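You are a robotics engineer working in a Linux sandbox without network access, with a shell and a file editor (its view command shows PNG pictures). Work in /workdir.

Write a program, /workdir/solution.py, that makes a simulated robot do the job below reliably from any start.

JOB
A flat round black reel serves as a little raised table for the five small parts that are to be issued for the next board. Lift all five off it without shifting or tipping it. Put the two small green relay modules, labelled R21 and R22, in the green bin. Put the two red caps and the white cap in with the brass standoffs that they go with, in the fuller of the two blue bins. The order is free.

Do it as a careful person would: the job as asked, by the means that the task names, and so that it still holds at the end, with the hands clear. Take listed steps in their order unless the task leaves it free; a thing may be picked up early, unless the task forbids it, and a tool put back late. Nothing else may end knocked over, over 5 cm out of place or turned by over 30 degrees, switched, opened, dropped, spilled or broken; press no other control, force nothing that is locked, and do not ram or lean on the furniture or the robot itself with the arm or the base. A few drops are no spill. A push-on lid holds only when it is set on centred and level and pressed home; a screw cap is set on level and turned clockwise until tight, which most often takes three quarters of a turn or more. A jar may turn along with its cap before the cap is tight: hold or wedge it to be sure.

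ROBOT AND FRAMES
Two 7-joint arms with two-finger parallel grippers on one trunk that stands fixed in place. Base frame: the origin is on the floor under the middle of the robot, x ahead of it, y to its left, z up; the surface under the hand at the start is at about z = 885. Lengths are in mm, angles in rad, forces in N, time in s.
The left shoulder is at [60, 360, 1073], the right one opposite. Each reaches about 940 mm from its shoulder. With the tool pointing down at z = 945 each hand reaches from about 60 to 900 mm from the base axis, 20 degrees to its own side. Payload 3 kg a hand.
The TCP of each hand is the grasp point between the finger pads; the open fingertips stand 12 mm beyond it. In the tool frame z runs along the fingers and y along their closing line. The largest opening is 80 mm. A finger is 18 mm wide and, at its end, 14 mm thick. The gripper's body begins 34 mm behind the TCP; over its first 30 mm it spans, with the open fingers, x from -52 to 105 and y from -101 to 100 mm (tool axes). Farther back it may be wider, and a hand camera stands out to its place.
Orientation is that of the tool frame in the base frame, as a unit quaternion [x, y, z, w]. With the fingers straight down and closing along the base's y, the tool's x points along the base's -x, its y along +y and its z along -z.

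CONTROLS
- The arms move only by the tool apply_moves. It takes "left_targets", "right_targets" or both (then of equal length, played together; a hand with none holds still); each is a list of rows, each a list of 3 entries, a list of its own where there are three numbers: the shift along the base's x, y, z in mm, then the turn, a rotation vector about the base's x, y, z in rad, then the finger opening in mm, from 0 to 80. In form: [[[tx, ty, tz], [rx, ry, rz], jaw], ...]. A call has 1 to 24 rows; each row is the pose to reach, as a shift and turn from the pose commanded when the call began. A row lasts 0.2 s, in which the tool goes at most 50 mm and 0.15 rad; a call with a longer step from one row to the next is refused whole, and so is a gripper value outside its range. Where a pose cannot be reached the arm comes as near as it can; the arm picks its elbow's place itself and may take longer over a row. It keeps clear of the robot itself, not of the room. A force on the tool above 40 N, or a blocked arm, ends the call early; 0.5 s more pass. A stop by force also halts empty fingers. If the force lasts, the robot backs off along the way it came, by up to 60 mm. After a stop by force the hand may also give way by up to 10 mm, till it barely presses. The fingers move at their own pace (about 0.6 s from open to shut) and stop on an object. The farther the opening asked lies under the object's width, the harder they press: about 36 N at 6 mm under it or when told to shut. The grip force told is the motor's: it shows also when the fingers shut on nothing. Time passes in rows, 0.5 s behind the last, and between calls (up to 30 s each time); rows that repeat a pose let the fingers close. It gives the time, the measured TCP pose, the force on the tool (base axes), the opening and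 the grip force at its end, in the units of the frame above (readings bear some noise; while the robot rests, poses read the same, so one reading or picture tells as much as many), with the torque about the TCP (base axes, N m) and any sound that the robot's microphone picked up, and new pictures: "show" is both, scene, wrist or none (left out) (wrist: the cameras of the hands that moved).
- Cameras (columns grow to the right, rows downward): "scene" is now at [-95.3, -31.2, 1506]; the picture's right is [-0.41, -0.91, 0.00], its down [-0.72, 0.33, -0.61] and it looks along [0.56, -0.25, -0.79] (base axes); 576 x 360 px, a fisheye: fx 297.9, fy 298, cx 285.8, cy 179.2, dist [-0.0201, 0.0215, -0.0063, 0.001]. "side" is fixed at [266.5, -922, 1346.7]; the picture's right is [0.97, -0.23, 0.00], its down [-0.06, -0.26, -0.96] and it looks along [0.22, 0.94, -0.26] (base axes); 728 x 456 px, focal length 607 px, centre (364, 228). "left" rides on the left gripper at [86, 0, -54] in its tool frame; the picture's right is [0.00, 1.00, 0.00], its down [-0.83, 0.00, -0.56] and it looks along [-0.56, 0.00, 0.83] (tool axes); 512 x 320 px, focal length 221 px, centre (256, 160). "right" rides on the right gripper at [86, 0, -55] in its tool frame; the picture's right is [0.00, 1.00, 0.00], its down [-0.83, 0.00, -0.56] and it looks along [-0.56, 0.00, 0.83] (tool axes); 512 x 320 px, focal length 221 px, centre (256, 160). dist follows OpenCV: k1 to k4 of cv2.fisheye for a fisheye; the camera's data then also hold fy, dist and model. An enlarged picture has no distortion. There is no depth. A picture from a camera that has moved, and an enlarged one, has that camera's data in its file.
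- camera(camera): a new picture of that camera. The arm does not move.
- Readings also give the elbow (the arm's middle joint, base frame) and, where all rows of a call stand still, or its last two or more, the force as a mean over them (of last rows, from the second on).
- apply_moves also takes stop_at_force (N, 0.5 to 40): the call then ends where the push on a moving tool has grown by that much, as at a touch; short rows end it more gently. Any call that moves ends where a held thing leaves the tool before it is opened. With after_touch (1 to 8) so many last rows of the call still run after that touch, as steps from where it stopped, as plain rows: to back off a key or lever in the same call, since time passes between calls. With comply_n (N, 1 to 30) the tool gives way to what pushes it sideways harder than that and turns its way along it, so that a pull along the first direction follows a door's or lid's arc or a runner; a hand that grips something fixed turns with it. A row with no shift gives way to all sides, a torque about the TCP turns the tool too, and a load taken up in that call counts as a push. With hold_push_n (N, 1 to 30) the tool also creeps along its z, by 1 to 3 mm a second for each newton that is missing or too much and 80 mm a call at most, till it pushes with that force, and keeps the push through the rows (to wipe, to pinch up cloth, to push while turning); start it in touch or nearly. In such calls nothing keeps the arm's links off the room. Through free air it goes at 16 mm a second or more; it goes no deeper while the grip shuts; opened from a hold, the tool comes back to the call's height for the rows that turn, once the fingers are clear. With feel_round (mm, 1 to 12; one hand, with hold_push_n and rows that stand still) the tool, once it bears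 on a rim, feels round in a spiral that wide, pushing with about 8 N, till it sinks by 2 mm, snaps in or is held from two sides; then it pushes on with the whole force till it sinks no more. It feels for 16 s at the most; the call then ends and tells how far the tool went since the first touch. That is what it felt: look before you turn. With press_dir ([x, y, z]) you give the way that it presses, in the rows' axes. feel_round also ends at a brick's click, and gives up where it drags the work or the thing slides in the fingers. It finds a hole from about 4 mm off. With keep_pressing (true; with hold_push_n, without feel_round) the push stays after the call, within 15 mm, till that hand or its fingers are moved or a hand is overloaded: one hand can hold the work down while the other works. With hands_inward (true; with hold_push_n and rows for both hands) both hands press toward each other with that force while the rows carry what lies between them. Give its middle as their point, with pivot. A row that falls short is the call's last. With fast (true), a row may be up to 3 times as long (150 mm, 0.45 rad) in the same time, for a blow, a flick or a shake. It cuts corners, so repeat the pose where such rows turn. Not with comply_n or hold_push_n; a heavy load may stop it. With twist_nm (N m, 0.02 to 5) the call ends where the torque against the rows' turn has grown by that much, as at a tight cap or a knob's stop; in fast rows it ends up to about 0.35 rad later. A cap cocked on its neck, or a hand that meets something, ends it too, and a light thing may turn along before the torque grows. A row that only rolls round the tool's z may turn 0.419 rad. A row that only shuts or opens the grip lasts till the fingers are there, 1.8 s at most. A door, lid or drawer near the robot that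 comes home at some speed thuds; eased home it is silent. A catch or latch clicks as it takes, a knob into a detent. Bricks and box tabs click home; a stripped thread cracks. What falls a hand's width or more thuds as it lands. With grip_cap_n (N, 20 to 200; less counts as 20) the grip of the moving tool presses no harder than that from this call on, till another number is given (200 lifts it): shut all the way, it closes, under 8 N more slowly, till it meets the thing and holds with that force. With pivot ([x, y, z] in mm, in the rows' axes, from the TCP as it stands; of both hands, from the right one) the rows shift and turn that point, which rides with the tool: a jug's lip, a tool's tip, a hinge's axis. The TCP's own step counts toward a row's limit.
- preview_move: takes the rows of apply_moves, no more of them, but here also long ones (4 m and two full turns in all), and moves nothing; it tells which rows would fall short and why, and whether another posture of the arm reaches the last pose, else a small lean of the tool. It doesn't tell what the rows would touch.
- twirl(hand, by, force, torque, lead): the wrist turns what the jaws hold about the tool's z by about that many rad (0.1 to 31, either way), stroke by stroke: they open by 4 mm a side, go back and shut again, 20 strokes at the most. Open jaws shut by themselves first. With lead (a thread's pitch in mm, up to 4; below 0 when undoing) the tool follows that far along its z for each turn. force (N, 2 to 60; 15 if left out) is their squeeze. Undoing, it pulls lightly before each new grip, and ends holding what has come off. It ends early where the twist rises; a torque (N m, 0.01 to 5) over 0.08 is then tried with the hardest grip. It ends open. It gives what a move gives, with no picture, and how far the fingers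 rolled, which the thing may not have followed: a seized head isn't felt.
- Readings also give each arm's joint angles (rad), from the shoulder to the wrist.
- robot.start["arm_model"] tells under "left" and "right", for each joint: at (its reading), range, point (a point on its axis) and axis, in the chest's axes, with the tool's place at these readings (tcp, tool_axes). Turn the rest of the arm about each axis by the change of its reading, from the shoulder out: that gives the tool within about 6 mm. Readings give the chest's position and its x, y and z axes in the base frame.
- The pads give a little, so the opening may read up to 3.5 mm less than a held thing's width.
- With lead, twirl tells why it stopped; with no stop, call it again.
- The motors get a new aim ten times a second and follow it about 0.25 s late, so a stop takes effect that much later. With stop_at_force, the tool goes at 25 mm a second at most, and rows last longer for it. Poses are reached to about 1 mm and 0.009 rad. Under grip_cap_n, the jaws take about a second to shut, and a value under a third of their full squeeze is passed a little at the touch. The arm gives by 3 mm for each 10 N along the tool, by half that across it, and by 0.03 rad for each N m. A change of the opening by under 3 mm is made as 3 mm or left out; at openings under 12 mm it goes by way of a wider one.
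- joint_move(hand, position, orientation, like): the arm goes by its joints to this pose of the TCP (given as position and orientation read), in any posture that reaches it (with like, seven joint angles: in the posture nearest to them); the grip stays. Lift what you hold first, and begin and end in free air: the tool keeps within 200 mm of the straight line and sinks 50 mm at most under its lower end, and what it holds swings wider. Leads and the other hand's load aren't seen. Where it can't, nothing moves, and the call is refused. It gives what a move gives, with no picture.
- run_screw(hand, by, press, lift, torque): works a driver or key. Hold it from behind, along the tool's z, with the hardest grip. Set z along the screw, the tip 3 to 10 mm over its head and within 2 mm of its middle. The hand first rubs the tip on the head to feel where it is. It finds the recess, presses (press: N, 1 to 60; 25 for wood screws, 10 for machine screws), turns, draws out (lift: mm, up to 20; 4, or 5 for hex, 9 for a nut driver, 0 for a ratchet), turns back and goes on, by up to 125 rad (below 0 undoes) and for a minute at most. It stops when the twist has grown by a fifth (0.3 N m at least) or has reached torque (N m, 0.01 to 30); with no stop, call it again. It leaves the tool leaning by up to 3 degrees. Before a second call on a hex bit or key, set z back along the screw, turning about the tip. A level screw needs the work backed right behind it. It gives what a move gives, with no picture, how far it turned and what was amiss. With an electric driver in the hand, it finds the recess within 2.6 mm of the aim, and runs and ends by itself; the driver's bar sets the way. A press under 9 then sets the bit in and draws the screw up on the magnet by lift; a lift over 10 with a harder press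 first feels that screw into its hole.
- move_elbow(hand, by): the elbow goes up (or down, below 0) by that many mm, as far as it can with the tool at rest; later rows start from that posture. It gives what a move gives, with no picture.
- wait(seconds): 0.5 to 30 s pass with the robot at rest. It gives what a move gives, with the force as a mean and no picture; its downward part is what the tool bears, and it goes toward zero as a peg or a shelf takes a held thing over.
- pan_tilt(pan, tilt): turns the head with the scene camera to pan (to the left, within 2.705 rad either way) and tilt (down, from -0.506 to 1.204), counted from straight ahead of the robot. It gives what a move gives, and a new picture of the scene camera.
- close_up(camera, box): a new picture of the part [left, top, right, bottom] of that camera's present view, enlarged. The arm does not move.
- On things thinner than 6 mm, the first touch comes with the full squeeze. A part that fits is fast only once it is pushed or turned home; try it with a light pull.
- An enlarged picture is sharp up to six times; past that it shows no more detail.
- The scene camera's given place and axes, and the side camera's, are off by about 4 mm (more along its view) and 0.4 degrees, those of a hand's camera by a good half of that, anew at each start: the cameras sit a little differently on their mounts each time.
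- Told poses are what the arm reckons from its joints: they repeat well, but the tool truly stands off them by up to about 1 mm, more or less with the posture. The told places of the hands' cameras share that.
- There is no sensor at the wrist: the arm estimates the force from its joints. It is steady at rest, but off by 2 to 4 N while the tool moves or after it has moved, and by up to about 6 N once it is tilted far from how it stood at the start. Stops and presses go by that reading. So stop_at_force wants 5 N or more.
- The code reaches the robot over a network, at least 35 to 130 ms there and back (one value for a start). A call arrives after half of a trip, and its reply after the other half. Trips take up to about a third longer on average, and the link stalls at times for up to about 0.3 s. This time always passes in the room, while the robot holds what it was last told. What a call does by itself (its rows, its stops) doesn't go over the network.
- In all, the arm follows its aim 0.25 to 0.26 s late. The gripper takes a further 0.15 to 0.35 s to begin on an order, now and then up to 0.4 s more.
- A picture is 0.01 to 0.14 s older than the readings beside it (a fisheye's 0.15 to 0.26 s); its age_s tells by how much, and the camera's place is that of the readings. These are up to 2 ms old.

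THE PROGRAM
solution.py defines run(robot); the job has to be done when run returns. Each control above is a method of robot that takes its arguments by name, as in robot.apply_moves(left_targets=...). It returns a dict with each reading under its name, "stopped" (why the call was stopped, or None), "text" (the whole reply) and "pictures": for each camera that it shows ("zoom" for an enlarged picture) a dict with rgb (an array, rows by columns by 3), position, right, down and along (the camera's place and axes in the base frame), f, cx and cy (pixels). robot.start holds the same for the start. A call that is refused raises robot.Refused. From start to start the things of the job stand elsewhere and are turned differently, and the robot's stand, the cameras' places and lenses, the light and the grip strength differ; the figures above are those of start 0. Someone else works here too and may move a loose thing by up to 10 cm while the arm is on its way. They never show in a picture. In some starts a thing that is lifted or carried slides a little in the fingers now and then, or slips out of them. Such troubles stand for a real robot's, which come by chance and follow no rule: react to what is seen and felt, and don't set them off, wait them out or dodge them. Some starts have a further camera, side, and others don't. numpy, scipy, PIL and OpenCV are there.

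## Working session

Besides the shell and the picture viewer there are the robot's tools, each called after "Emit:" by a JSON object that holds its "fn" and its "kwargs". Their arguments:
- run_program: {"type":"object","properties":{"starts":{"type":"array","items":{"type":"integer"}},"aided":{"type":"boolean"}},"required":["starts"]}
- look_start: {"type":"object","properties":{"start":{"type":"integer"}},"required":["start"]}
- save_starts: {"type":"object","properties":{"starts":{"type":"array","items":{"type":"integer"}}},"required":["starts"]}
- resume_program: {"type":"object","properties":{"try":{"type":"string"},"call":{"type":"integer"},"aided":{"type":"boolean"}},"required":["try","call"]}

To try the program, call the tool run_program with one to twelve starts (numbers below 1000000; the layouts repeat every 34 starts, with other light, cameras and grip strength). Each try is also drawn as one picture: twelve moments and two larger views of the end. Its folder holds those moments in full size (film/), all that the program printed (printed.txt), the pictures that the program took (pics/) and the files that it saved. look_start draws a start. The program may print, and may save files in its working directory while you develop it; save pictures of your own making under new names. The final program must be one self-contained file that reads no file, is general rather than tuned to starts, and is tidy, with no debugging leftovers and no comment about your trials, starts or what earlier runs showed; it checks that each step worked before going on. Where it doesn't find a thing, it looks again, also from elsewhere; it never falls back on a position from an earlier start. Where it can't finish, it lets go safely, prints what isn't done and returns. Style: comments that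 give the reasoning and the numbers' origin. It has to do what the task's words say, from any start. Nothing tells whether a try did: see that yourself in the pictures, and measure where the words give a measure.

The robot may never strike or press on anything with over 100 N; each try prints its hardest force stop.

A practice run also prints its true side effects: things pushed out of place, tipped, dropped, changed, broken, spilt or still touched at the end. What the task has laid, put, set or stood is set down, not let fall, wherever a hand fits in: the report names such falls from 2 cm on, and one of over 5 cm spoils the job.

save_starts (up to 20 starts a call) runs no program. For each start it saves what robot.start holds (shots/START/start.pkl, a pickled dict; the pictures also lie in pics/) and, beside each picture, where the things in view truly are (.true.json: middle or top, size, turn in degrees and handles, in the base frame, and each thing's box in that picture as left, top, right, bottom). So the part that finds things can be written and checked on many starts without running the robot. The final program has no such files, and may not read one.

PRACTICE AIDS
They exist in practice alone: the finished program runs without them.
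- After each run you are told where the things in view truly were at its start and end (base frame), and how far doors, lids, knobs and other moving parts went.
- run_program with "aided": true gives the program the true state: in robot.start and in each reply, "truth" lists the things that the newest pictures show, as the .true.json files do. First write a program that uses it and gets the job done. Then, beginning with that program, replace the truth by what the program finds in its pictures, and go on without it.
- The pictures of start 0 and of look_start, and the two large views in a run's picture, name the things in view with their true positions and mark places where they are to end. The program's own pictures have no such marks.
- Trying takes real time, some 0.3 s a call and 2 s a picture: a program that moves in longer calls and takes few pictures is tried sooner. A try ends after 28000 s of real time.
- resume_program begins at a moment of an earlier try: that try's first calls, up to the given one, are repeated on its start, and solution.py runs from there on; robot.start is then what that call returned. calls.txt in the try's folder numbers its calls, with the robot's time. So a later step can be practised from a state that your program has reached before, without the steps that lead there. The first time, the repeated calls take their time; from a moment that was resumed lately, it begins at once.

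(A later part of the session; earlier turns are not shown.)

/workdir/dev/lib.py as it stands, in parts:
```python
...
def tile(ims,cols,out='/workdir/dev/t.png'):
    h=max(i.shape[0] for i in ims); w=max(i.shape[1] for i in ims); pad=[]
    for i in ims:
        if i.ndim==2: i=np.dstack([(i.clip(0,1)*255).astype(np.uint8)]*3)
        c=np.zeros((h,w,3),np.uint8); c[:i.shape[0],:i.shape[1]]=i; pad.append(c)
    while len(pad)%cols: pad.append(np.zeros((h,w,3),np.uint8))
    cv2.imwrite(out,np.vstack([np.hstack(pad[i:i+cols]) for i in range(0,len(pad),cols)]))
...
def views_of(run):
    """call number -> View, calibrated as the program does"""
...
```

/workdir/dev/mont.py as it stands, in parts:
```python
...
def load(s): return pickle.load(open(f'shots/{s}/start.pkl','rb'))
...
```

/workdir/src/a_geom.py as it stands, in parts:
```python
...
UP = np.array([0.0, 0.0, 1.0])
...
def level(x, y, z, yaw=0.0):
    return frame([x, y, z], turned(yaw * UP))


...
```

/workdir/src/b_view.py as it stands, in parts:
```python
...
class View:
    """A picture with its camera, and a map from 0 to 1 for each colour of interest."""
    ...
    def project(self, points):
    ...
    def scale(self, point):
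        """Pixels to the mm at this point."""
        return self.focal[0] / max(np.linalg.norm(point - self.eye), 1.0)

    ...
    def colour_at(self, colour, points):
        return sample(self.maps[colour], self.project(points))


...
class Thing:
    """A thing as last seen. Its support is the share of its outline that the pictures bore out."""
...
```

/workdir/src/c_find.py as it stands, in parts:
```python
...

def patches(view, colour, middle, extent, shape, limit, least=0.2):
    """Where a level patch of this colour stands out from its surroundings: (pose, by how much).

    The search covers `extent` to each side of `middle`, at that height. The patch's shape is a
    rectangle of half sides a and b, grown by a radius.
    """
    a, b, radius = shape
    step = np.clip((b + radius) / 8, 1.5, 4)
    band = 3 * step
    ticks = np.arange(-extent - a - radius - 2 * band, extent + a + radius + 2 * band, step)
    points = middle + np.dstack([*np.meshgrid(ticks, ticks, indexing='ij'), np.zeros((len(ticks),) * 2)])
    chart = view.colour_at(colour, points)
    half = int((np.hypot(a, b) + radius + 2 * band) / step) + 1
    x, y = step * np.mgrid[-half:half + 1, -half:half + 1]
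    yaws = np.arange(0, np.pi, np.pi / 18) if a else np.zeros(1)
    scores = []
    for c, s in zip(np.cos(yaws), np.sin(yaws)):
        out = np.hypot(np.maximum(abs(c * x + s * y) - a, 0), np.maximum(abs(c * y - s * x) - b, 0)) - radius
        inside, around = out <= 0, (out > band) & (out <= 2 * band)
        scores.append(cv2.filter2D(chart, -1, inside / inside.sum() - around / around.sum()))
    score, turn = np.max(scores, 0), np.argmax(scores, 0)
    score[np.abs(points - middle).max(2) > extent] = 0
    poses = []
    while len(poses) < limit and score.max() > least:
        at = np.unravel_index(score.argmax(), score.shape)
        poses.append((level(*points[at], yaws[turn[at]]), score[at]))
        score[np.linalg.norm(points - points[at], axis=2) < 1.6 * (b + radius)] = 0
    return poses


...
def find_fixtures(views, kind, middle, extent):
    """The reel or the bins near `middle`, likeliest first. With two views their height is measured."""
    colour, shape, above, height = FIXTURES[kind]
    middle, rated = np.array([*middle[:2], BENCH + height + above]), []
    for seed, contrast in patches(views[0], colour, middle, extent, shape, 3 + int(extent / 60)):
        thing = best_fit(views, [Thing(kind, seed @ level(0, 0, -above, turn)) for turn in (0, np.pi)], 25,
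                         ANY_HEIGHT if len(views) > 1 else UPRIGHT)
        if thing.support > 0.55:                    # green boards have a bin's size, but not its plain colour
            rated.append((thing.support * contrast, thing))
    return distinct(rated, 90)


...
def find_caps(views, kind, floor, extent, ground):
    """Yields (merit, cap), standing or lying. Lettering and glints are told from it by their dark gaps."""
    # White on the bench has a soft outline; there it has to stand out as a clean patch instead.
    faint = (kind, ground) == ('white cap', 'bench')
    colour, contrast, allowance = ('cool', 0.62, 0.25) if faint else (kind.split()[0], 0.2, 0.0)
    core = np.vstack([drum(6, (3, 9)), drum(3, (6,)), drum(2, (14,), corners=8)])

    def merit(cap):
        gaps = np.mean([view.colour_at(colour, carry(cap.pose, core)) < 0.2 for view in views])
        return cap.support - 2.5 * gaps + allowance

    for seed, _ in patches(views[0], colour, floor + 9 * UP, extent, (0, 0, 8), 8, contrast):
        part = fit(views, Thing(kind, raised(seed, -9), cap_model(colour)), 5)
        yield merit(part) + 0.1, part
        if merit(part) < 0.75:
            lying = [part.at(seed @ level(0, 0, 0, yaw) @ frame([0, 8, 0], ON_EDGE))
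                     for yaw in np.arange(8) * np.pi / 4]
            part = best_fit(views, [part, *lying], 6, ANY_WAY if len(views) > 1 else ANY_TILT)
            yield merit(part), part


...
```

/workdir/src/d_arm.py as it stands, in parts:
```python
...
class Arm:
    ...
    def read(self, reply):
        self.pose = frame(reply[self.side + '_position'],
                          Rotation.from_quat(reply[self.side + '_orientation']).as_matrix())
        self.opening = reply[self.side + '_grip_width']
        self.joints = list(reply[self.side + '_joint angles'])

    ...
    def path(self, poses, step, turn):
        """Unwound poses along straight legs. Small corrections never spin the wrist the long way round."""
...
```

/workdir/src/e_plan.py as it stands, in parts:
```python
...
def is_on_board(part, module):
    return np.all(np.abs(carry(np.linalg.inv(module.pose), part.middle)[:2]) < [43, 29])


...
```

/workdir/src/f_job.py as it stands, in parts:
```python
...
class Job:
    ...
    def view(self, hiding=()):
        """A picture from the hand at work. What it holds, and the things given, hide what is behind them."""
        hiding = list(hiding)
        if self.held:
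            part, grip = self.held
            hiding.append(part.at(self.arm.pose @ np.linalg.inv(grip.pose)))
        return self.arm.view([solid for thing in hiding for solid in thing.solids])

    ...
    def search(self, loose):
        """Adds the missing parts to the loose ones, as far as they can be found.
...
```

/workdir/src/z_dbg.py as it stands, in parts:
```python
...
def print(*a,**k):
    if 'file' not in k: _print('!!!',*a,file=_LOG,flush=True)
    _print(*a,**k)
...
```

Emit:
{"fn": "run_program", "kwargs": {"starts": [6,11,14,7,3,25], "aided": true}}

```text
start 6: the program crashed; ended at 106 s after 55 calls; force stops 0; side effects: none; picture: runs/018_start6/film.png
truly, at the start (base frame, mm): relay module middle [455.0, -53.0, 977.0], turned -90.0 degrees; green pass bin top [461.0, 73.0, 888.0], turned -153.0 degrees; relay module middle [455.0, -147.0, 977.0], turned -90.0 degrees; red dust cap middle [375.0, -40.0, 974.0], turned -90.0 degrees; main standoff bin top [911.0, -114.0, 916.0], turned -90.0 degrees; white dust cap middle [350.0, -100.0, 974.0], turned -90.0 degrees; red dust cap middle [375.0, -160.0, 974.0], turned -90.0 degrees; component reel middle [420.0, -100.0, 958.0], turned -90.0 degrees; freshly soldered board middle [640.0, 200.0, 890.0], turned -90.0 degrees; steel screw middle [618.0, -9.0, 891.0], turned -53.0 degrees; steel screw middle [639.0, -9.0, 891.0], turned -29.0 degrees; steel screw middle [661.0, -9.0, 891.0], turned -5.0 degrees; green pass bin middle [460.0, 72.0, 907.0], turned -153.0 degrees; grey screw dish middle [641.0, -30.0, 892.0], turned -90.0 degrees; steel screw middle [617.0, -45.0, 891.0], turned -41.0 degrees; steel screw middle [638.0, -45.0, 891.0], turned -17.0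 degrees
truly, at the end (base frame, mm): relay module middle [418.0, -104.0, 977.0], turned -88.0 degrees; green pass bin top [461.0, 73.0, 888.0], turned -153.0 degrees; relay module middle [493.0, 88.0, 900.0], turned -63.0 degrees; red dust cap middle [375.0, -40.0, 974.0], turned -90.0 degrees; main standoff bin top [911.0, -114.0, 916.0], turned -90.0 degrees; white dust cap middle [350.0, -100.0, 974.0], turned -90.0 degrees; red dust cap middle [375.0, -160.0, 974.0], turned -90.0 degrees; component reel middle [420.0, -100.0, 958.0], turned -90.0 degrees; flux cleaner pot middle [420.0, -100.0, 918.0], turned -90.0 degrees; green pass bin middle [460.0, 72.0, 907.0], turned -153.0 degrees; hexagon socket middle [605.0, -131.0, 916.0], turned to 0.0 degrees (shut 0.0, open 360.0); driver spindle middle [605.0, -155.0, 916.0], slid to -0.0 (shut 0.0, open 8.0); steel screw middle [617.0, -45.0, 891.0], turned -41.0 degrees; steel screw middle [618.0, -9.0, 891.0], turned -53.0 degrees; steel screw middle [638.0, -45.0, 891.0], turned -17.0 degrees; grey screw dish middle [641.0, -30.0, 892.0], turned -90.0 degrees
truly, parts that move: front left spare board standoff turns from 0 (shut) to 1440 (open) degrees: 0 at the start, 0 to 0 on the way, 0 at the end; left edge near spare board standoff turns from 0 (shut) to 1440 (open) degrees: 1440 at the start, 1440 to 1440 on the way, 1440 at the end; second row middle spare board standoff turns from 0 (shut) to 1440 (open) degrees: 1440 at the start, 1440 to 1440 on the way, 1440 at the end; third row left spare board standoff turns from 0 (shut) to 1440 (open) degrees: 1440 at the start, 1440 to 1440 on the way, 1440 at the end; driver spindle slides from 0 (shut) to 8 (open) mm: -0 at the start, -0 to -0 on the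 way, -0 at the end; left edge far spare board standoff turns from 0 (shut) to 1440 (open) degrees: 1440 at the start, 1440 to 1440 on the way, 1440 at the end; hexagon socket turns from 0 (shut) to 360 (open) degrees: 0 at the start, 0 to 0 on the way, 0 at the end
Traceback (most recent call last):
  File "solution.py", line 1222, in run
    for i in range(2): job.transfer(job.parts_on_reel())
                       ~~~~~~~~~~~~^^^^^^^^^^^^^^^^^^^^^
  File "solution.py", line 1107, in transfer
    self.pick(part, grip)
    ~~~~~~~~~^^^^^^^^^^^^
  File "solution.py", line 1042, in pick
    raise Trouble(f'the {part.kind} is not where it was')
<run_path>.Trouble: the module is not where it was

start 11: the program ran to its end; ended at 244 s after 151 calls; force stops 0; side effects: none; picture: runs/018_start11/film.png
truly, at the start (base frame, mm): relay module middle [355.0, -53.0, 977.0], turned -90.0 degrees; green pass bin top [302.0, 62.0, 888.0], turned 178.0 degrees; relay module middle [355.0, -147.0, 977.0], turned -90.0 degrees; red dust cap middle [275.0, -40.0, 974.0], turned -90.0 degrees; main standoff bin top [811.0, -114.0, 916.0], turned -90.0 degrees; white dust cap middle [250.0, -100.0, 974.0], turned -90.0 degrees; red dust cap middle [275.0, -160.0, 974.0], turned -90.0 degrees; component reel middle [320.0, -100.0, 958.0], turned -90.0 degrees; front left spare board standoff middle [584.0, -503.0, 917.0], turned to 0.0 degrees (shut 0.0, open 1440.0); green pass bin middle [301.0, 62.0, 907.0], turned 178.0 degrees; second row left spare board standoff middle [634.0, -498.0, 914.0], turned to 1440.0 degrees (shut 0.0, open 1440.0); left edge near spare board standoff middle [676.0, -442.0, 914.0], turned to 1440.0 degrees (shut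 0.0, open 1440.0); amber standoff driver middle [523.0, -270.0, 913.0], turned -180.0 degrees; third row left spare board standoff middle [684.0, -500.0, 914.0], turned to 1440.0 degrees (shut 0.0, open 1440.0); left edge far spare board standoff middle [717.0, -442.0, 914.0], turned to 1440.0 degrees (shut 0.0, open 1440.0); second row middle spare board standoff middle [611.0, -586.0, 914.0], turned to 1440.0 degrees (shut 0.0, open 1440.0)
truly, at the end (base frame, mm): relay module middle [283.0, 64.0, 900.0], turned -92.0 degrees; green pass bin top [302.0, 62.0, 888.0], turned 178.0 degrees; relay module middle [337.0, 65.0, 900.0], turned -92.0 degrees; red dust cap middle [275.0, -40.0, 974.0], turned -90.0 degrees; main standoff bin top [811.0, -114.0, 916.0], turned -90.0 degrees; white dust cap middle [331.0, -123.0, 974.0], turned -90.0 degrees; red dust cap middle [275.0, -160.0, 974.0], turned -90.0 degrees; component reel middle [320.0, -100.0, 958.0], turned -90.0 degrees; green pass bin middle [300.0, 62.0, 907.0], turned 178.0 degrees; hexagon socket middle [505.0, -131.0, 916.0], turned to 0.0 degrees (shut 0.0, open 360.0); driver spindle middle [505.0, -155.0, 916.0], slid to -0.0 (shut 0.0, open 8.0); grey screw dish middle [477.0, -30.0, 892.0], turned -90.0 degrees; amber standoff driver middle [523.0, -270.0, 913.0], turned -180.0 degrees; brass standoff middle [665.0, -135.0, 923.0], turned -152.0 degrees; brass standoff middle [669.0, -118.0, 925.0], turned 65.0 degrees; orange driver cord middle [507.0, -739.0, 892.0]
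truly, parts that move: front left spare board standoff turns from 0 (shut) to 1440 (open) degrees: 0 at the start, 0 to 0 on the way, 0 at the end; second row left spare board standoff turns from 0 (shut) to 1440 (open) degrees: 1440 at the start, 1440 to 1440 on the way, 1440 at the end; left edge near spare board standoff turns from 0 (shut) to 1440 (open) degrees: 1440 at the start, 1440 to 1440 on the way, 1440 at the end; third row left spare board standoff turns from 0 (shut) to 1440 (open) degrees: 1440 at the start, 1440 to 1440 on the way, 1440 at the end; left edge far spare board standoff turns from 0 (shut) to 1440 (open) degrees: 1440 at the start, 1440 to 1440 on the way, 1440 at the end; second row middle spare board standoff turns from 0 (shut) to 1440 (open) degrees: 1440 at the start, 1440 to 1440 on the way, 1440 at the end; front right spare board standoff turns from 0 (shut) to 1440 (open) degrees: 0 at the start, 0 to 0 on the way, 0 at the end; second row right spare board standoff turns from 0 (shut) to 1440 (open) degrees: 1440 at the start, 1440 to 1440 on the way, 1440 at the end

start 14: the program ran to its end; ended at 304 s after 161 calls; force stops 0; side effects: none; picture: runs/018_start14/film.png
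truly, at the start (base frame, mm): relay module middle [405.0, -3.0, 977.0], turned -90.0 degrees; green pass bin top [382.0, 88.0, 888.0], turned 178.0 degrees; relay module middle [405.0, -97.0, 977.0], turned -90.0 degrees; red dust cap middle [325.0, 10.0, 974.0], turned -90.0 degrees; main standoff bin top [861.0, -64.0, 916.0], turned -90.0 degrees; white dust cap middle [300.0, -50.0, 974.0], turned -90.0 degrees; red dust cap middle [325.0, -110.0, 974.0], turned -90.0 degrees; component reel middle [370.0, -50.0, 958.0], turned -90.0 degrees; amber standoff driver middle [573.0, -220.0, 913.0], turned 180.0 degrees; front left spare board standoff middle [634.0, -453.0, 917.0], turned to 0.0 degrees (shut 0.0, open 1440.0); left edge near spare board standoff middle [726.0, -392.0, 914.0], turned to 1440.0 degrees (shut 0.0, open 1440.0); second row left spare board standoff middle [684.0, -448.0, 914.0], turned to 1440.0 degrees (shut 0.0, open 1440.0); left edge far spare board standoff middle [767.0, -392.0, 914.0], turned to 1440.0 degrees (shut 0.0, open 1440.0); third row left spare board standoff middle [734.0, -450.0, 914.0], turned to 1440.0 degrees (shut 0.0, open 1440.0); driver spindle middle [555.0, -106.0, 916.0], slid to -0.0 (shut 0.0, open 8.0); second row middle spare board standoff middle [661.0, -536.0, 914.0], turned to 1440.0 degrees (shut 0.0, open 1440.0)
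truly, at the end (base frame, mm): relay module middle [359.0, 89.0, 900.0], turned 88.0 degrees; green pass bin top [382.0, 88.0, 888.0], turned 178.0 degrees; relay module middle [417.0, 89.0, 900.0], turned 89.0 degrees; red dust cap middle [325.0, 10.0, 974.0], turned -90.0 degrees; main standoff bin top [861.0, -64.0, 916.0], turned -90.0 degrees; white dust cap middle [381.0, -73.0, 974.0], turned -89.0 degrees; red dust cap middle [325.0, -110.0, 974.0], turned -90.0 degrees; component reel middle [370.0, -50.0, 958.0], turned -90.0 degrees; flux cleaner pot middle [370.0, -50.0, 918.0], turned -90.0 degrees; green pass bin middle [381.0, 88.0, 907.0], turned 178.0 degrees; hexagon socket middle [555.0, -81.0, 916.0], turned to 0.0 degrees (shut 0.0, open 360.0); driver spindle middle [555.0, -106.0, 916.0], slid to -0.0 (shut 0.0, open 8.0); steel screw middle [613.0, 5.0, 891.0], turned -41.0 degrees; amber standoff driver middle [573.0, -220.0, 913.0], turned 180.0 degrees; steel screw middle [614.0, 41.0, 891.0], turned -53.0 degrees; steel screw middle [634.0, 5.0, 891.0], turned -17.0 degrees
truly, parts that move: front left spare board standoff turns from 0 (shut) to 1440 (open) degrees: 0 at the start, 0 to 0 on the way, 0 at the end; left edge near spare board standoff turns from 0 (shut) to 1440 (open) degrees: 1440 at the start, 1440 to 1440 on the way, 1440 at the end; second row left spare board standoff turns from 0 (shut) to 1440 (open) degrees: 1440 at the start, 1440 to 1440 on the way, 1440 at the end; left edge far spare board standoff turns from 0 (shut) to 1440 (open) degrees: 1440 at the start, 1440 to 1440 on the way, 1440 at the end; third row left spare board standoff turns from 0 (shut) to 1440 (open) degrees: 1440 at the start, 1440 to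 1440 on the way, 1440 at the end; driver spindle slides from 0 (shut) to 8 (open) mm: -0 at the start, -0 to -0 on the way, -0 at the end; second row middle spare board standoff turns from 0 (shut) to 1440 (open) degrees: 1440 at the start, 1440 to 1440 on the way, 1440 at the end; front right spare board standoff turns from 0 (shut) to 1440 (open) degrees: 0 at the start, 0 to 0 on the way, 0 at the end

start 7: the program ran to its end; ended at 279 s after 156 calls; force stops 0; side effects: none; picture: runs/018_start7/film.png
truly, at the start (base frame, mm): relay module middle [355.0, -3.0, 977.0], turned -90.0 degrees; green pass bin top [287.0, 384.0, 888.0], turned 91.0 degrees; relay module middle [355.0, -97.0, 977.0], turned -90.0 degrees; red dust cap middle [275.0, 10.0, 974.0], turned -90.0 degrees; main standoff bin top [811.0, -64.0, 916.0], turned -90.0 degrees; white dust cap middle [250.0, -50.0, 974.0], turned -90.0 degrees; red dust cap middle [275.0, -110.0, 974.0], turned -90.0 degrees; component reel middle [320.0, -50.0, 958.0], turned -90.0 degrees; bowl controller plug middle [836.0, 440.0, 1100.0], turned -90.0 degrees; freshly soldered board middle [540.0, 250.0, 890.0], turned -90.0 degrees; bowl controller cord middle [810.0, 465.0, 1027.0]; feed rate dial middle [691.0, 442.0, 928.0], turned to -45.0 degrees (shut -45.0, open 45.0); bowl feeder switch middle [695.0, 500.0, 927.0], turned to -12.0 degrees (shut -12.0, open 12.0); driver spindle middle [505.0, -106.0, 916.0], slid to -0.0 (shut 0.0, open 8.0); amber standoff driver middle [523.0, -220.0, 913.0], turned 180.0 degrees; hexagon socket middle [505.0, -81.0, 916.0], turned to 0.0 degrees (shut 0.0, open 360.0)
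truly, at the end (base frame, mm): relay module middle [288.0, 344.0, 900.0], turned 0.0 degrees; green pass bin top [287.0, 384.0, 888.0], turned 91.0 degrees; relay module middle [285.0, 407.0, 901.0], turned -88.0 degrees; red dust cap middle [275.0, 10.0, 974.0], turned -90.0 degrees; main standoff bin top [811.0, -64.0, 916.0], turned -90.0 degrees; white dust cap middle [323.0, -74.0, 974.0], turned -90.0 degrees; red dust cap middle [275.0, -110.0, 974.0], turned -90.0 degrees; component reel middle [320.0, -50.0, 958.0], turned -90.0 degrees; steel screw middle [420.0, 5.0, 891.0], turned -17.0 degrees; steel screw middle [400.0, 41.0, 891.0], turned -53.0 degrees; grey screw dish middle [423.0, 20.0, 892.0], turned -90.0 degrees; steel screw middle [421.0, 41.0, 891.0], turned -29.0 degrees; steel screw middle [442.0, 4.0, 891.0], turned 7.0 degrees; steel screw middle [443.0, 41.0, 891.0], turned -5.0 degrees; hexagon socket middle [505.0, -81.0, 916.0], turned to 0.0 degrees (shut 0.0, open 360.0); driver spindle middle [505.0, -106.0, 916.0], slid to -0.0 (shut 0.0, open 8.0)
truly, parts that move: feed rate dial turns from -45 (shut) to 45 (open) degrees: -45 at the start, -45 to -45 on the way, -45 at the end; bowl feeder switch turns from -12 (shut) to 12 (open) degrees: -12 at the start, -12 to -12 on the way, -12 at the end; driver spindle slides from 0 (shut) to 8 (open) mm: -0 at the start, -0 to -0 on the way, -0 at the end; hexagon socket turns from 0 (shut) to 360 (open) degrees: 0 at the start, 0 to 0 on the way, 0 at the end; front right spare board standoff turns from 0 (shut) to 1440 (open) degrees: 0 at the start, 0 to 0 on the way, 0 at the end; second row middle spare board standoff turns from 0 (shut) to 1440 (open) degrees: 1440 at the start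, 1440 to 1440 on the way, 1440 at the end; conveyor main switch turns from -45 (shut) to 45 (open) degrees: 45 at the start, 45 to 45 on the way, 45 at the end

start 3: the program ran to its end; ended at 257 s after 156 calls; force stops 0; side effects: none; picture: runs/018_start3/film.png
truly, at the start (base frame, mm): relay module middle [355.0, -3.0, 977.0], turned -90.0 degrees; green pass bin top [247.0, 164.0, 888.0], turned -28.0 degrees; relay module middle [355.0, -97.0, 977.0], turned -90.0 degrees; red dust cap middle [275.0, 10.0, 974.0], turned -90.0 degrees; main standoff bin top [811.0, -64.0, 916.0], turned -90.0 degrees; white dust cap middle [250.0, -50.0, 974.0], turned -90.0 degrees; red dust cap middle [275.0, -110.0, 974.0], turned -90.0 degrees; component reel middle [320.0, -50.0, 958.0], turned -90.0 degrees; freshly soldered board middle [540.0, 250.0, 890.0], turned -90.0 degrees; amber standoff driver middle [523.0, -220.0, 913.0], turned -180.0 degrees; bowl controller plug middle [836.0, 440.0, 1100.0], turned -90.0 degrees; front left spare board standoff middle [584.0, -453.0, 917.0], turned to 0.0 degrees (shut 0.0, open 1440.0); left edge near spare board standoff middle [676.0, -392.0, 914.0], turned to 1440.0 degrees (shut 0.0, open 1440.0); second row left spare board standoff middle [634.0, -448.0, 914.0], turned to 1440.0 degrees (shut 0.0, open 1440.0); feed rate dial middle [691.0, 442.0, 928.0], turned to -45.0 degrees (shut -45.0, open 45.0); left edge far spare board standoff middle [717.0, -392.0, 914.0], turned to 1440.0 degrees (shut 0.0, open 1440.0)
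truly, at the end (base frame, mm): relay module middle [211.0, 182.0, 900.0], turned -118.0 degrees; green pass bin top [247.0, 164.0, 888.0], turned -28.0 degrees; relay module middle [277.0, 150.0, 900.0], turned 62.0 degrees; red dust cap middle [275.0, 10.0, 974.0], turned -90.0 degrees; main standoff bin top [811.0, -64.0, 916.0], turned -90.0 degrees; white dust cap middle [318.0, -71.0, 974.0], turned -89.0 degrees; red dust cap middle [275.0, -110.0, 974.0], turned -90.0 degrees; component reel middle [320.0, -50.0, 958.0], turned -90.0 degrees; flux cleaner pot middle [320.0, -50.0, 918.0], turned -90.0 degrees; grey screw dish middle [445.0, 20.0, 892.0], turned -90.0 degrees; hexagon socket middle [505.0, -81.0, 916.0], turned to 0.0 degrees (shut 0.0, open 360.0); driver spindle middle [505.0, -105.0, 916.0], slid to -0.0 (shut 0.0, open 8.0); green pass bin middle [248.0, 163.0, 907.0], turned -28.0 degrees; amber standoff driver middle [523.0, -220.0, 913.0], turned -180.0 degrees; route card middle [470.0, 700.0, 886.0], turned -90.0 degrees; antistatic brush middle [490.0, 480.0, 902.0], turned -80.0 degrees
truly, parts that move: front left spare board standoff turns from 0 (shut) to 1440 (open) degrees: 0 at the start, 0 to 0 on the way, 0 at the end; left edge near spare board standoff turns from 0 (shut) to 1440 (open) degrees: 1440 at the start, 1440 to 1440 on the way, 1440 at the end; second row left spare board standoff turns from 0 (shut) to 1440 (open) degrees: 1440 at the start, 1440 to 1440 on the way, 1440 at the end; feed rate dial turns from -45 (shut) to 45 (open) degrees: -45 at the start, -45 to -45 on the way, -45 at the end; left edge far spare board standoff turns from 0 (shut) to 1440 (open) degrees: 1440 at the start, 1440 to 1440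 on the way, 1440 at the end; third row left spare board standoff turns from 0 (shut) to 1440 (open) degrees: 1440 at the start, 1440 to 1440 on the way, 1440 at the end; driver spindle slides from 0 (shut) to 8 (open) mm: -0 at the start, -0 to -0 on the way, -0 at the end; front right spare board standoff turns from 0 (shut) to 1440 (open) degrees: 0 at the start, 0 to 0 on the way, 0 at the end

start 25: the program crashed; ended at 74 s after 38 calls; force stops 0; side effects: none; picture: runs/018_start25/film.png
truly, at the start (base frame, mm): relay module middle [405.0, -3.0, 977.0], turned -90.0 degrees; green pass bin top [339.0, 132.0, 888.0], turned 2.0 degrees; relay module middle [405.0, -97.0, 977.0], turned -90.0 degrees; red dust cap middle [325.0, 10.0, 974.0], turned -90.0 degrees; main standoff bin top [861.0, -64.0, 916.0], turned -90.0 degrees; white dust cap middle [300.0, -50.0, 974.0], turned -90.0 degrees; red dust cap middle [325.0, -110.0, 974.0], turned -90.0 degrees; component reel middle [370.0, -50.0, 958.0], turned -90.0 degrees; freshly soldered board middle [590.0, 250.0, 890.0], turned -90.0 degrees; amber standoff driver middle [573.0, -220.0, 913.0], turned 180.0 degrees; steel screw middle [512.0, 41.0, 891.0], turned -5.0 degrees; steel screw middle [490.0, 41.0, 891.0], turned -29.0 degrees; steel screw middle [469.0, 41.0, 891.0], turned -53.0 degrees; grey screw dish middle [492.0, 20.0, 892.0], turned -90.0 degrees; steel screw middle [511.0, 4.0, 891.0], turned 7.0 degrees; steel screw middle [489.0, 5.0, 891.0], turned -17.0 degrees
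truly, at the end (base frame, mm): relay module middle [405.0, -3.0, 977.0], turned -90.0 degrees; green pass bin top [339.0, 132.0, 888.0], turned 2.0 degrees; relay module middle [364.0, 130.0, 900.0], turned -84.0 degrees; red dust cap middle [325.0, 10.0, 974.0], turned -90.0 degrees; main standoff bin top [861.0, -64.0, 916.0], turned -90.0 degrees; white dust cap middle [300.0, -50.0, 974.0], turned -90.0 degrees; red dust cap middle [325.0, -110.0, 974.0], turned -90.0 degrees; component reel middle [370.0, -50.0, 958.0], turned -90.0 degrees; green pass bin middle [341.0, 132.0, 907.0], turned 2.0 degrees; grey screw dish middle [492.0, 20.0, 892.0], turned -90.0 degrees; flux cleaner pot middle [370.0, -50.0, 918.0], turned -90.0 degrees; freshly soldered board middle [590.0, 250.0, 890.0], turned -90.0 degrees; hexagon socket middle [555.0, -81.0, 916.0], turned to 0.0 degrees (shut 0.0, open 360.0); driver spindle middle [555.0, -106.0, 916.0], slid to -0.0 (shut 0.0, open 8.0); brass standoff middle [719.0, -68.0, 925.0], turned 65.0 degrees; amber standoff driver middle [573.0, -220.0, 913.0], turned 180.0 degrees
truly, parts that move: driver spindle slides from 0 (shut) to 8 (open) mm: -0 at the start, -0 to -0 on the way, -0 at the end; hexagon socket turns from 0 (shut) to 360 (open) degrees: 0 at the start, 0 to 0 on the way, 0 at the end; front right spare board standoff turns from 0 (shut) to 1440 (open) degrees: 0 at the start, 0 to 0 on the way, 0 at the end
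Traceback (most recent call last):
  File "solution.py", line 1222, in run
    for i in range(2): job.transfer(job.parts_on_reel())
                       ~~~~~~~~~~~~^^^^^^^^^^^^^^^^^^^^^
  File "solution.py", line 1108, in transfer
    self.set_down()
    ~~~~~~~~~~~~~^^
  File "solution.py", line 1066, in set_down
    self.move(self.route(raised(goal, 55)), 32)
    ~~~~~~~~~^^^^^^^^^^^^^^^^^^^^^^^^^^^^^^^^^^
  File "solution.py", line 779, in move
    raise Trouble(f'the {kind} slipped out of the fingers')
<run_path>.Trouble: the module slipped out of the fingers
```

```bash
cd /workdir && cat > dev/h4.py <<'E'
exec(open('/workdir/dev/lib.py').read())
ims=[]
for s in (11,14,7,3):
    D=pickle.load(open(f'/workdir/runs/018_start{s}/label.pkl','rb'))
    for k in (0,1):
      for rec,reel,caps in D:
        pic,z,shift,covers=rec[k]
        v=View(z,shift,covers); c=[t['centre'] for t in caps if 'white' in t['name']][0]
        u,w=v.project(np.array([c]))[0].astype(int); r=int(34*v.scale(np.array(c)))
        im=cv2.copyMakeBorder(z['rgb'][...,::-1],r,r,r,r,0)[w:w+2*r,u:u+2*r]
        ims.append(cv2.resize(im,(220,220)))
print(z['rgb'].shape,z['f'],pic['f'])
tile(ims,6)
E
python3 dev/h4.py
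```

```text
(320, 512, 3) 335.5 221.3
```

View /workdir/dev/t.png

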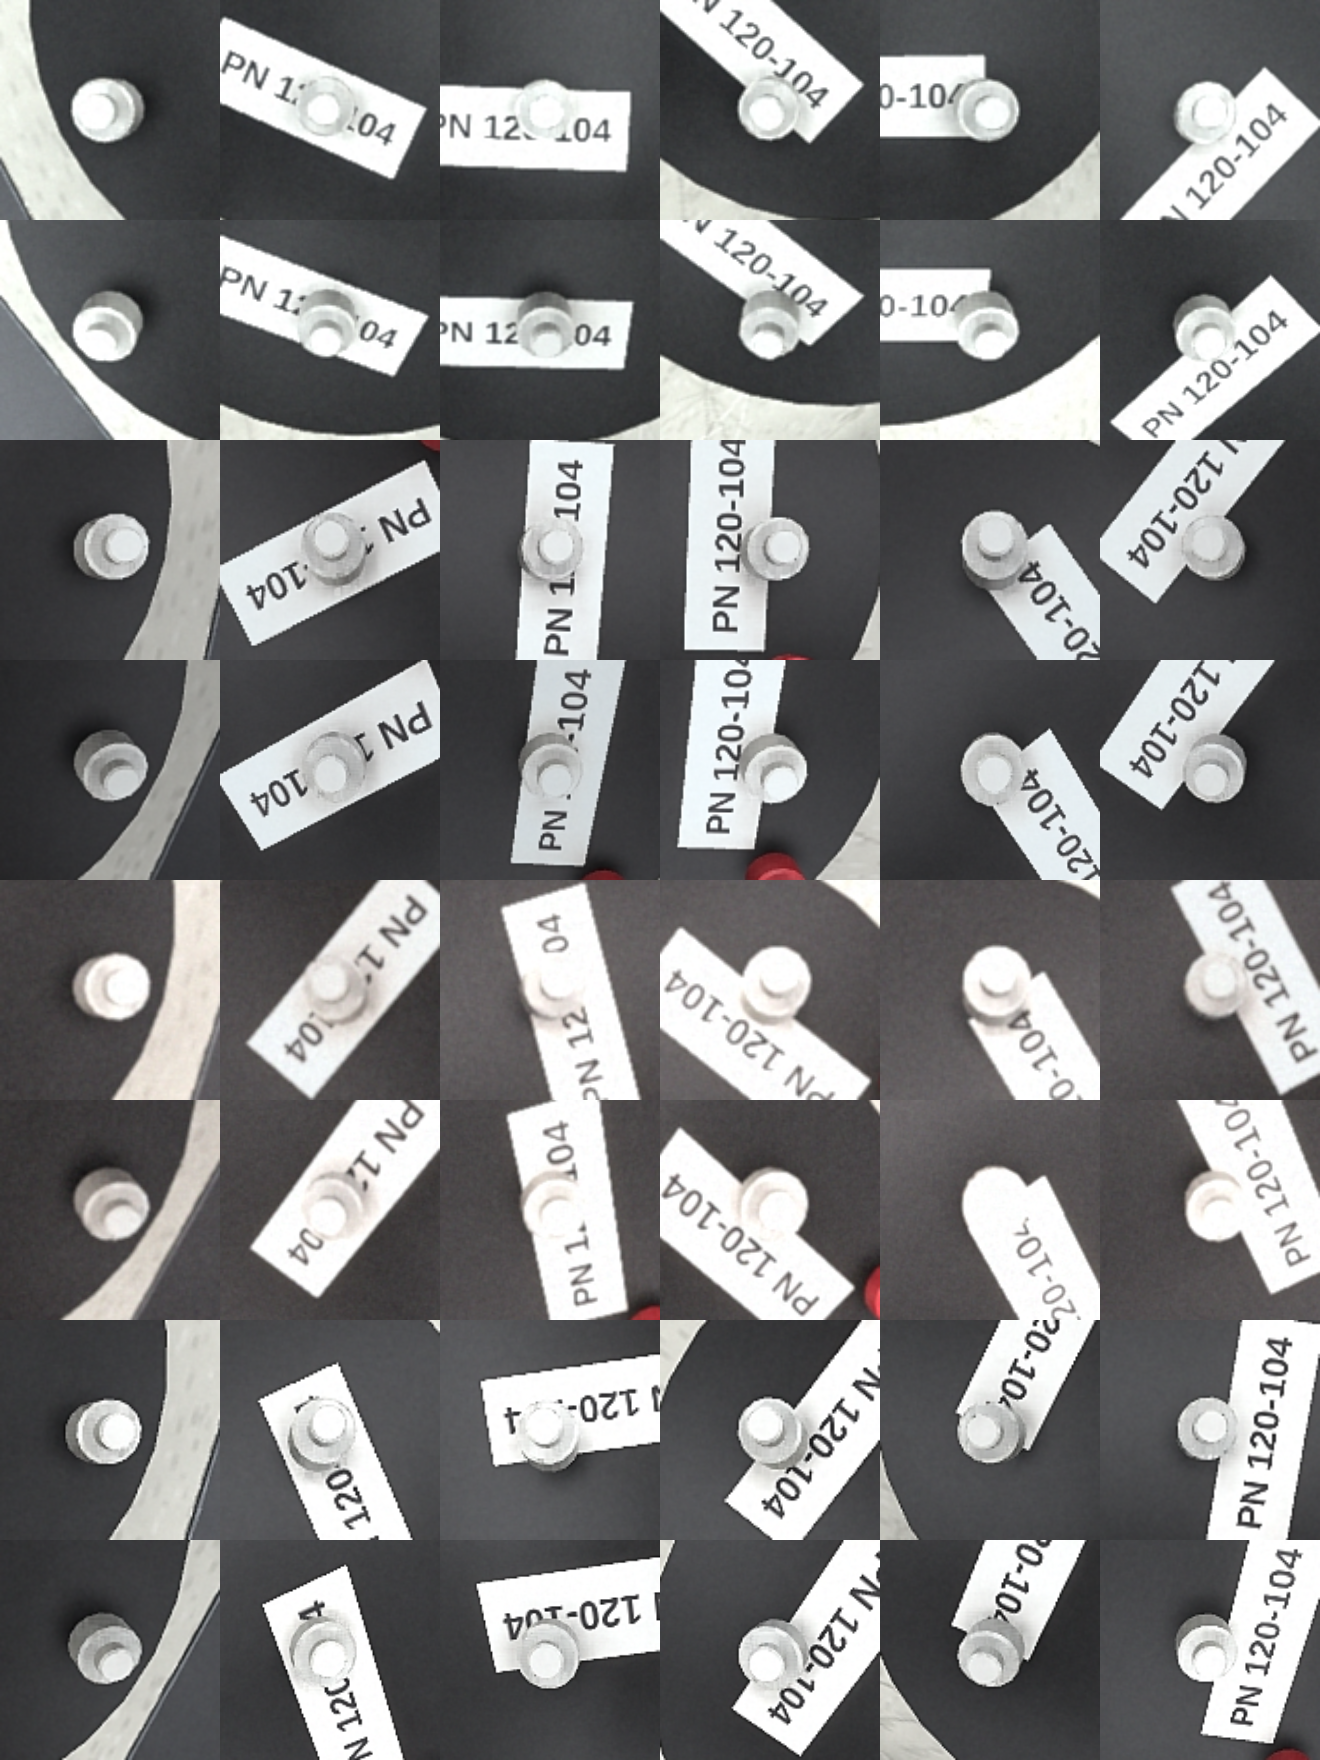

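```bash
cd /workdir && python3 - <<'E'
p='src/c_find.py'; s=open(p).read()
s=s.replace('''def patches(view, colour, middle, extent, shape, limit, least=0.2):
    """Where a level patch of this colour stands out from its surroundings: (pose, by how much).
''','''def patches(views, colour, middle, extent, shape, limit, least=0.2):
    """Where a level patch has this colour in all the views, unlike its surroundings: (pose, contrast).
''').replace("chart = view.colour_at(colour, points)","chart = np.min([view.colour_at(colour, points) for view in views], 0)")
s=s.replace("patches(views[0], colour, floor + 9 * UP","patches(views[:1] if ground else views, colour, floor + 9 * UP").replace("patches(views[0],","patches(views[:1],")
open(p,'w').write(s)
E
cat > dev/h5.py <<'E'
exec(open('/workdir/dev/lib.py').read())
import os,re
cache='/workdir/dev/reelviews.pkl'
D=pickle.load(open(cache,'rb')) if os.path.exists(cache) else {}
for run in sorted(glob.glob('/workdir/runs/01[678]_*')):
    run=os.path.basename(run)
    if run in D: continue
    V=views_of(run); cams=[]; out=[]
    for line in open(f'/workdir/runs/{run}/log.txt'):
        m=re.match(r'#(\d+) camera',line)
        if m: cams.append(int(m[1]))
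        m=re.search(r'fit .*<reel (\[.*?\])',line)
        if m and not(run.startswith('016') and len(out)>4):
            out.append(([(V[n].picture,V[n].eye-np.array(V[n].picture['position']),V[n].covers) for n in cams[-2:]],np.array(eval(m[1])),V[cams[-1]].truth,cams[-1]))
    D[run]=out
pickle.dump(D,open(cache,'wb'))
def rate(views,reel,truth):
    mods=[Thing('module',level(*t['centre'][:2],965,np.radians(t['yaw']))) for t in truth if t['name']=='relay module' and t['centre'][2]>960]
    true=[np.array(t['centre']) for t in truth if t['name']=='white dust cap' and t['centre'][2]>960]
    R=[(m,p) for m,p in find_caps(views,'white cap',reel,89,None) if np.linalg.norm((p.middle-reel)[:2])<89 and not any(is_on_board(p,q) for q in mods) and -7<p.foot-reel[2]<25]
    T=max([(m,np.linalg.norm((p.middle-true[0])[:2])) for m,p in R if true and np.linalg.norm((p.middle-true[0])[:2])<9],default=None)
    F=max([m for m,p in R if not true or np.linalg.norm((p.middle-true[0])[:2])>9],default=-1)
    return T,F,bool(true)
for run,out in D.items():
    res=[rate([View(*a) for a in va],reel,truth) for va,reel,truth,n in out]
    print(run,'true',' '.join('%.2f'%(T[0] if T else -9) for T,F,has in res if has),'| phantom',' '.join('%.2f'%F for T,F,has in res))
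for s in (11,14,7,3):
    L=pickle.load(open(f'/workdir/runs/018_start{s}/label.pkl','rb'))
    for z in (0,1):
        res=[rate([View(r[z],r[2],r[3]) for r in rec],reel,caps) for rec,reel,caps in L]
        print(s,'zoom' if z else 'plain',' '.join('%.2f(%.1f)/%.2f '%(*(T or (-9,0)),F) for T,F,_ in res))
E
python3 dev/h5.py
```

```text
016_start11 true 0.90 0.85 0.91 0.94 0.92 | phantom 0.45 0.62 0.62 0.41 0.42
016_start21 true 0.93 0.85 0.80 1.01 1.03 | phantom 0.49 0.38 0.54 0.49 0.46
016_start22 true 0.99 0.97 0.89 0.88 0.85 | phantom -1.00 0.45 0.46 0.40 0.43
016_start29 true 1.04 0.87 0.95 1.00 0.98 | phantom 0.43 0.52 0.47 0.45 0.39
016_start6 true 0.99 0.89 0.89 0.93 0.92 | phantom 0.43 0.48 0.51 0.48 0.47
017_start11 true 0.92 0.85 0.93 1.10 1.01 | phantom 0.37 0.62 0.62 0.45 0.49 0.37
017_start22 true 0.99 0.97 0.77 1.00 1.01 1.01 1.03 | phantom 0.44 0.50 0.45 0.44 0.44 0.41 0.41 0.41 0.46 0.43
017_start29 true 1.01 0.98 1.00 1.03 1.03 | phantom 0.47 0.47 0.45 0.46 0.48 0.46
017_start6 true 1.03 0.86 0.92 0.87 0.99 1.03 | phantom 0.45 0.48 0.36 0.47 0.47 0.45 0.52 0.48
018_start11 true 0.90 0.85 0.93 | phantom 0.46 0.60 0.64
018_start14 true 1.03 1.01 1.01 | phantom 0.41 0.44 0.53
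018_start25 true 1.06 | phantom 0.48
018_start3 true 0.95 1.08 0.78 | phantom 0.46 0.38 0.35
018_start6 true 0.95 0.92 | phantom 0.45 0.36
018_start7 true 1.04 1.01 1.06 | phantom 0.44 0.47 0.50
11 plain 0.95(2.0)/0.56  0.40(3.6)/0.55  0.46(4.9)/0.57  0.63(1.6)/0.51  0.76(2.1)/0.58  0.62(1.2)/0.46 
11 zoom 1.02(1.8)/0.57  0.39(6.8)/0.50  0.55(2.1)/0.65  0.69(1.8)/0.42  0.75(1.0)/0.64  0.62(1.3)/0.45 
14 plain 0.91(1.1)/0.50  0.43(1.2)/0.41  0.57(7.5)/0.49  0.62(1.1)/0.48  0.80(0.8)/0.41  0.64(2.7)/0.41 
14 zoom 1.00(1.0)/0.44  0.45(3.7)/0.40  0.56(1.4)/0.43  0.70(1.0)/0.46  0.73(0.4)/0.35  0.61(1.3)/0.32 
7 plain 0.87(1.4)/0.47  0.47(4.8)/0.48  0.40(3.4)/0.46  0.72(1.4)/0.41  0.70(2.1)/0.41  0.69(3.0)/0.42 
7 zoom 1.03(1.4)/0.49  0.42(3.6)/0.40  0.51(2.8)/0.55  0.74(1.2)/0.55  0.69(2.1)/0.47  0.65(2.5)/0.47 
3 plain 0.89(1.3)/0.54  0.52(1.6)/0.42  -9.00(0.0)/0.41  0.61(1.0)/0.48  0.61(0.7)/0.35  0.67(1.3)/0.53 
3 zoom 0.91(1.3)/0.43  0.47(1.5)/0.39  0.50(1.6)/-1.00  0.63(1.0)/0.25  0.64(0.8)/0.25  0.70(0.9)/0.46 
```

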